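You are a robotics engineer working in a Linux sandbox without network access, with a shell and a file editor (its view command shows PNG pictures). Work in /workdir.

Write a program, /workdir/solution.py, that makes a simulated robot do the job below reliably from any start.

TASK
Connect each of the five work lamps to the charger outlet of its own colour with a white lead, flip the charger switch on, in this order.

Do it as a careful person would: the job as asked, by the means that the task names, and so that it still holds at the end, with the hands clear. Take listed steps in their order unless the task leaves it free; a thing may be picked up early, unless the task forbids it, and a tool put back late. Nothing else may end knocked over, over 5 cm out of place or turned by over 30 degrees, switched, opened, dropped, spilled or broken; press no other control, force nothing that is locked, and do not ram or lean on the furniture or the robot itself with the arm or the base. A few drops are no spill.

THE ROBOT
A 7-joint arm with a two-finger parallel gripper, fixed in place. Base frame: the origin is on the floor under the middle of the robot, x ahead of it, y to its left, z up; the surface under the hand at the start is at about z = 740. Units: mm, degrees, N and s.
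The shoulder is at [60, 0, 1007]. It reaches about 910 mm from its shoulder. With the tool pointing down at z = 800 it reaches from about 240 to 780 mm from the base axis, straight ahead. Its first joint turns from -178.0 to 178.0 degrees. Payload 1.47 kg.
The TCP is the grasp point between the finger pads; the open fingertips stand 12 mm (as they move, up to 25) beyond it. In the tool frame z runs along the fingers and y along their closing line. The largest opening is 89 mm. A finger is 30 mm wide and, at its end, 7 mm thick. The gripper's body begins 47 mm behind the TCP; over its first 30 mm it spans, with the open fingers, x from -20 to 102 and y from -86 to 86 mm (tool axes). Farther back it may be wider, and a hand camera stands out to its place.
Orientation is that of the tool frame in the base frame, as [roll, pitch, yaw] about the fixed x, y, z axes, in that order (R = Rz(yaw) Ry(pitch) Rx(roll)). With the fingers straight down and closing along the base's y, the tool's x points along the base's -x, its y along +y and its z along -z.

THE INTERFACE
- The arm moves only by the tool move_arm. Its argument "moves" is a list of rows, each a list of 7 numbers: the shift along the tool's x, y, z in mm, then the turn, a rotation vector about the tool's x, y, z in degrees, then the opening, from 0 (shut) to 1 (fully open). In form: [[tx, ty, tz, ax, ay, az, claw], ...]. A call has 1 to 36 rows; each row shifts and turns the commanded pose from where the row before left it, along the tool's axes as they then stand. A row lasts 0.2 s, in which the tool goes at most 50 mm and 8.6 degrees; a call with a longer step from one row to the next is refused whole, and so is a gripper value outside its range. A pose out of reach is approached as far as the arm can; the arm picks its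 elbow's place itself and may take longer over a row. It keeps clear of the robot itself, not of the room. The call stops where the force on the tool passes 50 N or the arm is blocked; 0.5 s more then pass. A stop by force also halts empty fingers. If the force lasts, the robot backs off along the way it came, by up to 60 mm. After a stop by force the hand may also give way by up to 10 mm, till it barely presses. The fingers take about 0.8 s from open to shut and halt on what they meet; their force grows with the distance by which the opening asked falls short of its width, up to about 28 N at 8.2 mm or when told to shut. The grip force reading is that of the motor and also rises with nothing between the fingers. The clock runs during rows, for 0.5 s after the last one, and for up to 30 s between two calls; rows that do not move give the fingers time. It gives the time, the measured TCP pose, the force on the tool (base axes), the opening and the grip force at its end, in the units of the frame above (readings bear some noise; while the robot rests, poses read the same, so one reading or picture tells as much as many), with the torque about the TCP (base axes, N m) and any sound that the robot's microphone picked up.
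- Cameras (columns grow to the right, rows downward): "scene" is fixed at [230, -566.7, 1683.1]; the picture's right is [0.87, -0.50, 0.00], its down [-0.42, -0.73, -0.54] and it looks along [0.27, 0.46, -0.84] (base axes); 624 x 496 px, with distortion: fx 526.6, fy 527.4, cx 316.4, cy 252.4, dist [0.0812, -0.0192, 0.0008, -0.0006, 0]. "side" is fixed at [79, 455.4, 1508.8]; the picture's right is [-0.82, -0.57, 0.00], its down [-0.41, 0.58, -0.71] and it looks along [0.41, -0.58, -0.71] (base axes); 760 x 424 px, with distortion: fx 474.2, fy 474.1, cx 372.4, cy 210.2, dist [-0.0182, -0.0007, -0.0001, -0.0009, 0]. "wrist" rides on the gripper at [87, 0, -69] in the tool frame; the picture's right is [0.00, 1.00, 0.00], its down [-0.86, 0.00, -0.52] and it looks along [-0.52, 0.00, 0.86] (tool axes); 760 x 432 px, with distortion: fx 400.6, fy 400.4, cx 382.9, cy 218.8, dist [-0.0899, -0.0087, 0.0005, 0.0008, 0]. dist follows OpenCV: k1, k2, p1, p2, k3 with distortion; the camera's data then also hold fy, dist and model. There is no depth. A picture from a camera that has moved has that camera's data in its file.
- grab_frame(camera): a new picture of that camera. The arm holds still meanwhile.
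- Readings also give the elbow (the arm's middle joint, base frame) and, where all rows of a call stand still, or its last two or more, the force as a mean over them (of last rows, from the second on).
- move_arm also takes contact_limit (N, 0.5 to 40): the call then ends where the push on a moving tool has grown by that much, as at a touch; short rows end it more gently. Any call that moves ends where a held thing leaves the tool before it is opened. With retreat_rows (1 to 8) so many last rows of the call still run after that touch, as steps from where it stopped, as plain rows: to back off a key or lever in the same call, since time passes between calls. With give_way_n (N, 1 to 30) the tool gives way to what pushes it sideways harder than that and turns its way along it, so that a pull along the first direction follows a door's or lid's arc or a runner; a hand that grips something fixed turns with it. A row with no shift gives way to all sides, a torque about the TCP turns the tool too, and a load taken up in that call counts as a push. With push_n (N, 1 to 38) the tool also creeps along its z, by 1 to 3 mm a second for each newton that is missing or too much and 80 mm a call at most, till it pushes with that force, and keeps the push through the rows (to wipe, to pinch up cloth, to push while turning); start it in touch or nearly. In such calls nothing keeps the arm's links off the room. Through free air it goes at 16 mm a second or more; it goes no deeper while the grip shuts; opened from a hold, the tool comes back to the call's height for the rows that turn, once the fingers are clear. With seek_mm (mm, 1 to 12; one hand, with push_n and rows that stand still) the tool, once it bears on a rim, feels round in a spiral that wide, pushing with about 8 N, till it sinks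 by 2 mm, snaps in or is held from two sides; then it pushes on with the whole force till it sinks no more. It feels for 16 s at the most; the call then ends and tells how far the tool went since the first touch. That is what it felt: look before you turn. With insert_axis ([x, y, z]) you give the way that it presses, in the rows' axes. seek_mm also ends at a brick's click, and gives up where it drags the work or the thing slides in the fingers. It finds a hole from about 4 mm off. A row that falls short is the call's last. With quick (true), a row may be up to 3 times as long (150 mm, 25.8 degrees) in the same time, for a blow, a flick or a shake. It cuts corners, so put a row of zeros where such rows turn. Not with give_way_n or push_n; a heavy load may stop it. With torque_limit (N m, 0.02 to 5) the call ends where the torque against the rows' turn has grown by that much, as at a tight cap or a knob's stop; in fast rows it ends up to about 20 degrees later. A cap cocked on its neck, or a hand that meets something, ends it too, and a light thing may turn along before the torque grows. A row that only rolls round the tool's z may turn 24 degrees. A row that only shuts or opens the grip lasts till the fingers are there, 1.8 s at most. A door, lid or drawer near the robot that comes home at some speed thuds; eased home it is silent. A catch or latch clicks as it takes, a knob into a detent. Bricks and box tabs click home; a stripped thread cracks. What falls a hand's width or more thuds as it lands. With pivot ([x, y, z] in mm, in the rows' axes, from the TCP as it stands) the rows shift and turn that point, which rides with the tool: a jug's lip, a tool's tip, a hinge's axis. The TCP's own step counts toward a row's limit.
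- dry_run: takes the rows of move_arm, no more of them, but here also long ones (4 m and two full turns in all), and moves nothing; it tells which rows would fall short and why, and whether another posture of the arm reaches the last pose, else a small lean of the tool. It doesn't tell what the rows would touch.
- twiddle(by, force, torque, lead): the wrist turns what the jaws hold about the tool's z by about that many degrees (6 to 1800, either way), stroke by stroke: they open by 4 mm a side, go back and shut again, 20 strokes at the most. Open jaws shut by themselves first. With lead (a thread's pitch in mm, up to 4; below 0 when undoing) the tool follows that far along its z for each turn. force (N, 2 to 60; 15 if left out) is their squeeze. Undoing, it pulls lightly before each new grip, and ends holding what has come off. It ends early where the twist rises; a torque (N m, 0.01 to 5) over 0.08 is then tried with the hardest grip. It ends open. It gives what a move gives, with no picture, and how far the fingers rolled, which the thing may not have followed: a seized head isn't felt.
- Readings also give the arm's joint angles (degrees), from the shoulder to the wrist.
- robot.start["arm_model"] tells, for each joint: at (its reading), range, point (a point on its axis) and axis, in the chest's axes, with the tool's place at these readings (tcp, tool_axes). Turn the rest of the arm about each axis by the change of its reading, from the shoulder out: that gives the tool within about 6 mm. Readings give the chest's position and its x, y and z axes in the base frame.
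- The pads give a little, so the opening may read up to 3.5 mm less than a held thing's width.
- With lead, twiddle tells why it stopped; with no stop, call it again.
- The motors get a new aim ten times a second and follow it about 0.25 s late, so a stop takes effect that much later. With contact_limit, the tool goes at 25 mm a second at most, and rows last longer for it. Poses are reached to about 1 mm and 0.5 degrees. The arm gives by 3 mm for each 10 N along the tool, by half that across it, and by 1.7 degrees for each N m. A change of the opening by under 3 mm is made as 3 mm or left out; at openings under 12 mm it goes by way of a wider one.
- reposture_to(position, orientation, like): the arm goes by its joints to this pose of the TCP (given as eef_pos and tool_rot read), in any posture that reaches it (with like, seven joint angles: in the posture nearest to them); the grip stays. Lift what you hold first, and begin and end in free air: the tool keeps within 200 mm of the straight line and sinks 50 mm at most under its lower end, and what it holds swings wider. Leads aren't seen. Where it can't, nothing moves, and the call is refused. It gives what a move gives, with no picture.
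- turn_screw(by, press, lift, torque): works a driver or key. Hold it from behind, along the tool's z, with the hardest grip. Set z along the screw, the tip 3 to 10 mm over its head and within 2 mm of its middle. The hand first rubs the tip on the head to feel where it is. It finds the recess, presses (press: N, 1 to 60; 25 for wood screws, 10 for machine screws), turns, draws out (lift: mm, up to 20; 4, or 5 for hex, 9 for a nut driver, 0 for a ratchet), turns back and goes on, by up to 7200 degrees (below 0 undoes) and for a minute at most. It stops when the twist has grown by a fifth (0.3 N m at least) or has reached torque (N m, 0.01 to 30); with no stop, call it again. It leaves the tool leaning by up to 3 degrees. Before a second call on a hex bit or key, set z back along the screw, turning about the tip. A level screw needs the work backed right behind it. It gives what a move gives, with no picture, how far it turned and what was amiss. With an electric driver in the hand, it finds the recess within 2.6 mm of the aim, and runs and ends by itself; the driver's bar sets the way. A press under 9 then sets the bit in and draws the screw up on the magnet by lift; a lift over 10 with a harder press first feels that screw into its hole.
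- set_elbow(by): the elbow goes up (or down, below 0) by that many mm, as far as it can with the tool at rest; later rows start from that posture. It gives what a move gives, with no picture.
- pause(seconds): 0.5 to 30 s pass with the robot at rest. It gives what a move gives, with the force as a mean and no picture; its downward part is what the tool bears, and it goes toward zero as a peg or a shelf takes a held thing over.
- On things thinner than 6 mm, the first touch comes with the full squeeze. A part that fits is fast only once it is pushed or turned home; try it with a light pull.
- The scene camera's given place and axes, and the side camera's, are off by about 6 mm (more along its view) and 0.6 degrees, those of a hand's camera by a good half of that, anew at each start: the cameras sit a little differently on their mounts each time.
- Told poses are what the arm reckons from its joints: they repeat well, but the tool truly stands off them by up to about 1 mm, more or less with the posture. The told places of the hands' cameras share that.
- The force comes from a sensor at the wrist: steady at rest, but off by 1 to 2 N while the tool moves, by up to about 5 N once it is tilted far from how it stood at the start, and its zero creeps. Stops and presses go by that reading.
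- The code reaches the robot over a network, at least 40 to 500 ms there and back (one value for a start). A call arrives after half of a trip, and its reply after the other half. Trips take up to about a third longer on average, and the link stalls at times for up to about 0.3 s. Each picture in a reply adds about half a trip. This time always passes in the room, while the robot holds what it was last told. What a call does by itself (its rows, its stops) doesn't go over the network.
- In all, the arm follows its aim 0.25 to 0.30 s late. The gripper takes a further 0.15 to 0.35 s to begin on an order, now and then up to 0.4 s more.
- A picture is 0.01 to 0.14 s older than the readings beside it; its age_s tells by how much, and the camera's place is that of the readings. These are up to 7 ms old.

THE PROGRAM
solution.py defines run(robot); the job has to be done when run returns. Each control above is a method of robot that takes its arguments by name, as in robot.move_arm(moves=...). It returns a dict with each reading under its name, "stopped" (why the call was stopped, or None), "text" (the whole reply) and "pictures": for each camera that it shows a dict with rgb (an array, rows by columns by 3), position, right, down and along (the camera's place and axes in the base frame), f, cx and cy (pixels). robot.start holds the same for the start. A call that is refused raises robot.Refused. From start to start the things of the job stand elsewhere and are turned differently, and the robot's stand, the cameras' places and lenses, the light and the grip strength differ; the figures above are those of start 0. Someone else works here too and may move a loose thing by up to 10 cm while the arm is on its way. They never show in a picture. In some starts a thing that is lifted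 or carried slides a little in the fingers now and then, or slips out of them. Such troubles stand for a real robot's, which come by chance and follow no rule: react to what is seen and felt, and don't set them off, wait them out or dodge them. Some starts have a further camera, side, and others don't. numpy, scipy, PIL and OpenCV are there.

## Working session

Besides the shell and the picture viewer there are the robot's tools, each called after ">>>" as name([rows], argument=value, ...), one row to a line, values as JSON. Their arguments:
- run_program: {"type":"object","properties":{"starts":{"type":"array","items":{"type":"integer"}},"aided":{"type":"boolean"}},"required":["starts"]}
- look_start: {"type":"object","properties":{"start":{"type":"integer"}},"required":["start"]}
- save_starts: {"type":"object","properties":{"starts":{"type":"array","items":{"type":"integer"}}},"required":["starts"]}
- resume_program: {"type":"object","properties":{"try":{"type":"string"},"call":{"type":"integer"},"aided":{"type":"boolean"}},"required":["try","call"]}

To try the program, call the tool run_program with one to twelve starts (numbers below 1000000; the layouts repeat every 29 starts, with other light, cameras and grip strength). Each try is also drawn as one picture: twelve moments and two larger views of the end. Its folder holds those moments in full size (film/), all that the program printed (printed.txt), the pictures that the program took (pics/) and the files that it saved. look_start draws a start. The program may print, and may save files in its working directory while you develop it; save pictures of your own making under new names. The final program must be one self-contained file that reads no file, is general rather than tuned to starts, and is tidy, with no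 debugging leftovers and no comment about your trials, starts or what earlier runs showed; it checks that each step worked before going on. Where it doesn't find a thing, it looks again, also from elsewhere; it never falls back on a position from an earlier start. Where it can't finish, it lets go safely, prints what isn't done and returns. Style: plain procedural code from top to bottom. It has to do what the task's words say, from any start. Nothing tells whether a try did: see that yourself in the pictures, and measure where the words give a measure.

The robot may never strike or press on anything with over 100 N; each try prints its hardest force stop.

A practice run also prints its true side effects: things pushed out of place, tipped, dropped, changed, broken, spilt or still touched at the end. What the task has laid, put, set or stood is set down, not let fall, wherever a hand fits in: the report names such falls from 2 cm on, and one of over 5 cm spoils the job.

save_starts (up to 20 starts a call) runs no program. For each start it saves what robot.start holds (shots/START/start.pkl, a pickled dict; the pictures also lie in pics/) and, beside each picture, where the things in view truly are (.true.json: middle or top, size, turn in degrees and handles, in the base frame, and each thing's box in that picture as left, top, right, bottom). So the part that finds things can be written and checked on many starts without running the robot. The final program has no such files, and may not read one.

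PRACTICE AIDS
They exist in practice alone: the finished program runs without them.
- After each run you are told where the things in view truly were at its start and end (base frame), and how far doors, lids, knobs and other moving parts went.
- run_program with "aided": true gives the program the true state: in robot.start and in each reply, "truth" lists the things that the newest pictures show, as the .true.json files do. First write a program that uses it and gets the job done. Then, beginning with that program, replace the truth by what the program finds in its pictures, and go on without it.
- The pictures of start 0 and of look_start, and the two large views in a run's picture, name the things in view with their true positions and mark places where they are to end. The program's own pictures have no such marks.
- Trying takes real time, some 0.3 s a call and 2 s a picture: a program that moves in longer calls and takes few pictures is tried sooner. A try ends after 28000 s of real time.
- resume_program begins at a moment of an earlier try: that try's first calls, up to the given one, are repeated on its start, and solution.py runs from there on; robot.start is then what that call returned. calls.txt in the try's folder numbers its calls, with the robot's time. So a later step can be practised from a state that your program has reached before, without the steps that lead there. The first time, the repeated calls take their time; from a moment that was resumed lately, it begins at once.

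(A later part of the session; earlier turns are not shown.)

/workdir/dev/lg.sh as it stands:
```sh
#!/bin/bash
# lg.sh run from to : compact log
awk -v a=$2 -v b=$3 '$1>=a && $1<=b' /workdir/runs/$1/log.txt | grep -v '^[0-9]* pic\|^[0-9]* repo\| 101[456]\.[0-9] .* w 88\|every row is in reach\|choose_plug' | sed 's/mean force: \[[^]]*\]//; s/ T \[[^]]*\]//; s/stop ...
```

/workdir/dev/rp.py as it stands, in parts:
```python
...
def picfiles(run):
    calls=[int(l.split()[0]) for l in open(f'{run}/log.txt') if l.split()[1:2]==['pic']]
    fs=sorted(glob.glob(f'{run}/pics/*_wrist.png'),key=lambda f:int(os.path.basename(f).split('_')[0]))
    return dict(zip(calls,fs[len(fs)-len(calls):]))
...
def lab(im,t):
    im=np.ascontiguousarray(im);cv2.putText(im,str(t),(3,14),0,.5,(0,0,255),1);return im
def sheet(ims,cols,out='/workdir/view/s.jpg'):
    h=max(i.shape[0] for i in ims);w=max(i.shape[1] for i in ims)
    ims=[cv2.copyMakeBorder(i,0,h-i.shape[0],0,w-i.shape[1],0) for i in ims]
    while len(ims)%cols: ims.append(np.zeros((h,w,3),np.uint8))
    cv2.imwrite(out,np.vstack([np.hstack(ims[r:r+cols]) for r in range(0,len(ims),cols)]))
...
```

```bash
cd /workdir && bash dev/lg.sh 016_start99 120 300 200 | grep -v 'move [0-9]* t[0-9]* .*F \[-\?0\.[0-9], -\?0\.[0-9], -\?0\.[0-9]\]' | head -120
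```

```text
120 move 8 {'contact_limit': 22} t240 [ 657.3 -299.9 796.2 -180. 1. -0.4] F [-1.0, 0.6, 0.1] w 12.1 j3 -17 j7 146 e 1144 heard: snap | stopped in row 8: limit
120 push_home [[purple lamp] [-29.3 0. 20.3] -180.0 0.0] -> True
122 plug_in [<472.3 -284.2 h112.5 s0.95> [purple lamp]] -> True
135 find_leads -> [L([<430.0 -300.6 h108.0 s0.95>] ('purple', 'lamp') c2 t68) L([<603.5 131.9 h-105.0 s0.95> <646.0 119.9 h-105.0 s0.96>] None c3 t-180) L([<603.5 -375.6 h67.5 s0.96> <578.5 -358.6 h69
137 find_again [. <430.0 -300.6 h108.0 s0.95>] -> <430.0 -301.6 h108.0 s0.92>
137 plug_is_free True
140 find_again [. <430.0 -301.6 h108.0 s0.92>] -> <429.0 -301.1 h108.0 s0.95>
143 move 3 {'contact_limit': 4} t280 [ 430.7 -307.2 766.6 -72.2 -0. 0.2] F [-0.4, 0.1, 0.1] w 22.2 j3 -2 j7 31 e 1261 
144 take -> 12.1
145 move 20 {'contact_limit': 7} t295 [ 610.1 -113.3 796.3 -180. 0.1 0. ] F [0.0, -0.1, -0.1] w 12.1 j3 -10 j7 164 e 1234 
146 move 2 {'contact_limit': 7} t297 [ 628.3 -113.1 796.5 -180. 0.1 0. ] F [0.1, -0.3, -0.3] w 12.1 j3 -10 j7 164 e 1224 
147 find_hole [. <674.8 -113.0 h0.0>] -> <671.5 -115.0 h0.0 s0.89>
147 measure_held_plug -> [[-29.4 0. 20.8] 0.0]
149 move 8 {'contact_limit': 22} t301 [ 656.3 -114.9 796.2 -180. 1. -0.2] F [-0.5, -0.4, -0.4] w 12.1 j3 -10 j7 164 e 1203 heard: snap | stopped in row 8: limit
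149 push_home [[purple outlet] [-29.4 -0. 20.8] -180.0 0.0] -> True
151 plug_in [<430.0 -300.6 h108.0 s0.95> [purple outlet]] -> True
164 find_leads -> [L([<603.1 -376.0 h66.0 s0.95> <544.1 -340.5 h-31.5 s0.87>] None c3 t-278) L([<645.6 120.0 h-105.0 s0.96> <604.1 133.0 h-105.0 s0.93>] None c3 t180) L([<470.6 87.0 h-99.0 s0.95> <427
166 find_again [. <603.1 -376.0 h66.0 s0.95>] -> <603.1 -377.0 h67.5 s0.93>
166 plug_is_free True
169 find_again [. <603.1 -377.0 h67.5 s0.93>] -> <603.1 -377.5 h67.5 s0.94>
172 move 3 {'contact_limit': 4} t341 [ 600.5 -383.2 766.3 -112.5 0.2 -0.1] F [0.1, 0.0, 0.1] w 21.4 j3 -1 j7 77 e 1148 
173 take -> 12.1
174 move 15 {'contact_limit': 7} t349 [ 611.7 -376.4 795.8 -179.9 0.1 -0. ] F [0.2, -0.1, -0.1] w 12.1 j3 -15 j7 139 e 1151 
175 move 2 {'contact_limit': 7} t351 [ 629.1 -375.9 795.8 -179.9 0.1 -0. ] F [0.0, 0.0, -0.5] w 12.1 j3 -15 j7 140 e 1134 
176 find_hole [. <675.8 -376.2 h0.0>] -> <671.4 -379.6 h0.0 s0.81>
176 measure_held_plug -> [[-29.3 0. 20.3] 0.0]
178 move 8 {'contact_limit': 22} t355 [ 656.3 -380.3 796.2 -179.9 1.1 -0.2] F [-0.5, 0.2, 0.0] w 12.1 j3 -14 j7 143 e 1083 heard: snap | stopped in row 8: limit
178 push_home [[orange lamp] [-29.3 -0. 20.3] -180.0 0.0] -> True
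180 plug_in [<603.1 -376.0 h66.0 s0.95> [orange lamp]] -> True
196 find_leads -> [L([<543.8 -340.2 h-34.5 s0.87>] ('orange', 'lamp') c3 t226) L([<645.8 120.8 h-105.0 s0.96> <603.8 131.8 h-105.0 s0.95>] None c3 t180) L([<470.8 87.3 h-99.0 s0.95> <427.3 92.8 h-97.5
198 find_again [. <543.8 -340.2 h-34.5 s0.87>] -> <543.8 -340.2 h-34.5 s0.86>
198 plug_is_free False
198 find_again [. <543.8 -340.2 h-34.5 s0.87>] -> <543.8 -340.2 h-34.5 s0.86>
202 move 3 {'contact_limit': 4} t396 [ 560.4 -351.8 766.3 -34.6 0. 0.2] F [-0.1, -0.2, 0.0] w 21.8 j3 0 j7 -1 e 1192 
203 take -> 12.5
204 move 16 {'contact_limit': 7} t411 [ 495.1 -353.1 812.9 -0.1 0. 0.1] F [0.0, 0.1, 0.1] w 12.5 j3 4 j7 -37 e 1241 
205 move 3 {'contact_limit': 4} t414 [ 496.4 -352.8 768.9 -0.1 0. 0.1] F [1.3, 0.4, 3.0] w 12.5 j3 3 j7 -37 e 1224 
207 move 7 {'contact_limit': 6} t424 [ 497.5 -352.8 954.7 -0.1 0.1 0. ] F [0.1, 0.1, 0.0] w 21.8 j3 3 j7 -38 e 1269 
207 lay_down [<543.8 -340.2 h-34.5 s0.87> 0.0] -> None
207 plug_in [<543.8 -340.2 h-34.5 s0.87> [orange outlet]] -> False
220 find_leads -> [L([<470.8 86.8 h-99.0 s0.95> <427.3 92.8 h-97.5 s0.94>] None c6 t182) L([<645.8 120.3 h-105.0 s0.96> <603.8 132.3 h-105.0 s0.96>] None c3 t182)]
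222 find_again [. <470.8 86.8 h-99.0 s0.95>] -> <470.8 86.8 h-97.5 s0.91>
222 plug_is_free True
225 find_again [. <470.8 86.8 h-97.5 s0.91>] -> <469.3 85.3 h-97.5 s0.93>
228 move 3 {'contact_limit': 4} t458 [470.2 91. 766.4 82.5 -0. 0. ] F [0.3, -0.1, -0.1] w 22.2 j3 0 j7 -70 e 1281 
229 take -> 12.1
230 move 19 {'contact_limit': 7} t471 [611.7 230.9 796. 180.1 -0.2 0.2] F [0.2, 0.0, -0.4] w 12.1 j3 16 j7 -149 e 1210 
231 move 2 {'contact_limit': 7} t473 [629.6 230.3 796.1 180.1 -0.2 0.2] F [-0.1, -0.3, -0.2] w 12.1 j3 16 j7 -150 e 1199 
232 find_hole [. <675.5 230.5 h0.0>] -> <671.0 230.1 h0.0 s0.90>
232 measure_held_plug -> [[-28.7 0. 20.4] 0.0]
234 move 8 {'contact_limit': 22} t477 [656.3 230.3 796. 180.2 1.1 0.2] F [-0.9, 0.0, 0.2] w 12.1 j3 16 j7 -152 e 1175 heard: snap | stopped in row 8: limit
234 push_home [[yellow lamp] [-28.7 -0. 20.4] 180.0 -0.0] -> True
236 plug_in [<470.8 86.8 h-99.0 s0.95> [yellow lamp]] -> True
249 find_leads -> [L([<427.3 93.0 h-97.5 s0.94>] ('yellow', 'lamp') c2 t-84) L([<645.8 120.5 h-105.0 s0.96> <603.8 132.5 h-105.0 s0.95>] None c3 t182)]
251 find_again [. <427.3 93.0 h-97.5 s0.94>] -> <426.8 93.0 h-97.5 s0.91>
251 plug_is_free True
254 find_again [. <426.8 93.0 h-97.5 s0.91>] -> <425.3 90.5 h-97.5 s0.93>
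257 move 3 {'contact_limit': 4} t516 [425.8 96.5 765.9 82.5 -0. 0.1] F [0.0, 0.2, -0.1] w 22.2 j3 0 j7 -68 e 1291 
258 take -> 12.1
259 move 19 {'contact_limit': 7} t532 [610.5 -69.6 795.4 179.9 -0.2 -0.2] F [0.3, 0.1, -0.2] w 12.1 j3 27 j7 -174 e 1231 
260 move 2 {'contact_limit': 7} t533 [628.1 -69.3 795.5 180. -0.1 -0.2] F [-0.1, 0.0, 0.0] w 12.1 j3 26 j7 -174 e 1221 
261 find_hole [. <674.8 -69.0 h0.0>] -> <671.5 -70.6 h0.0 s0.92>
261 measure_held_plug -> [[-29. 0. 20.2] 0.0]
263 move 8 {'contact_limit': 22} t537 [656.5 -70.7 795.6 180. 1. -0.2] F [0.0, 0.1, -0.4] w 12.1 j3 26 j7 -174 e 1200 heard: snap | stopped in row 8: limit
263 push_home [[yellow outlet] [-29. 0. 20.2] 180.0 0.0] -> True
265 plug_in [<427.3 93.0 h-97.5 s0.94> [yellow outlet]] -> True
278 find_leads -> [L([<645.8 120.2 h-105.0 s0.96> <603.8 132.7 h-105.0 s0.96>] None c3 t180)]
280 find_again [. <603.8 132.7 h-105.0 s0.96>] -> <603.8 132.2 h-105.0 s0.94>
280 plug_is_free True
283 find_again [. <603.8 132.2 h-105.0 s0.94>] -> <602.3 130.7 h-105.0 s0.93>
286 move 3 {'contact_limit': 4} t576 [603.6 136.4 766.4 75.1 -0. -0.1] F [0.5, 0.2, 0.4] w 21.8 j3 1 j7 -61 e 1224 
287 take -> 12.1
288 move 20 {'contact_limit': 7} t588 [610.5 -25.2 796.4 179.9 -0. 0.1] F [-0.2, 0.0, -0.3] w 12.1 j3 16 j7 -175 e 1238 
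289 move 2 {'contact_limit': 7} t590 [628.1 -24.9 796. 179.9 -0. 0.1] F [0.1, 0.1, -0.1] w 12.1 j3 16 j7 -174 e 1228 
290 find_hole [. <674.8 -25.0 h0.0>] -> <671.8 -26.9 h0.0 s0.83>
290 measure_held_plug -> [[-29. 0. 20.2] 0.0]
292 move 8 {'contact_limit': 22} t594 [655. -27. 796.2 180.1 1. 0.1] F [-0.7, 0.2, -0.1] w 12.1 j3 16 j7 -175 e 1209 heard: snap | stopped in row 8: limit
292 push_home [[blue outlet] [-28.8 0. 20.4] 180.0 0.0] -> True
294 plug_in [<603.8 132.7 h-105.0 s0.96> [blue outlet]] -> True
```

```bash
cd /workdir && cat > dev/t.py <<'E'
from rp import *
run='/workdir/runs/016_start99'
pf=picfiles(run)
print([k for k in pf if 190<k<225])
ims=[]
for n in (196,220):
    ims.append(lab(cv2.imread(f'{run}/map_{n:03d}.png'),n))
sheet(ims,2,'/workdir/view/m.jpg')
ks=[k for k in pf if 207<k<221]
ims=[lab(cv2.imread(pf[k]),k) for k in ks]
sheet(ims,2)
E
cd dev && python t.py
```

```text
[192, 194, 196, 198, 210, 212, 214, 216, 218, 220, 222]
```

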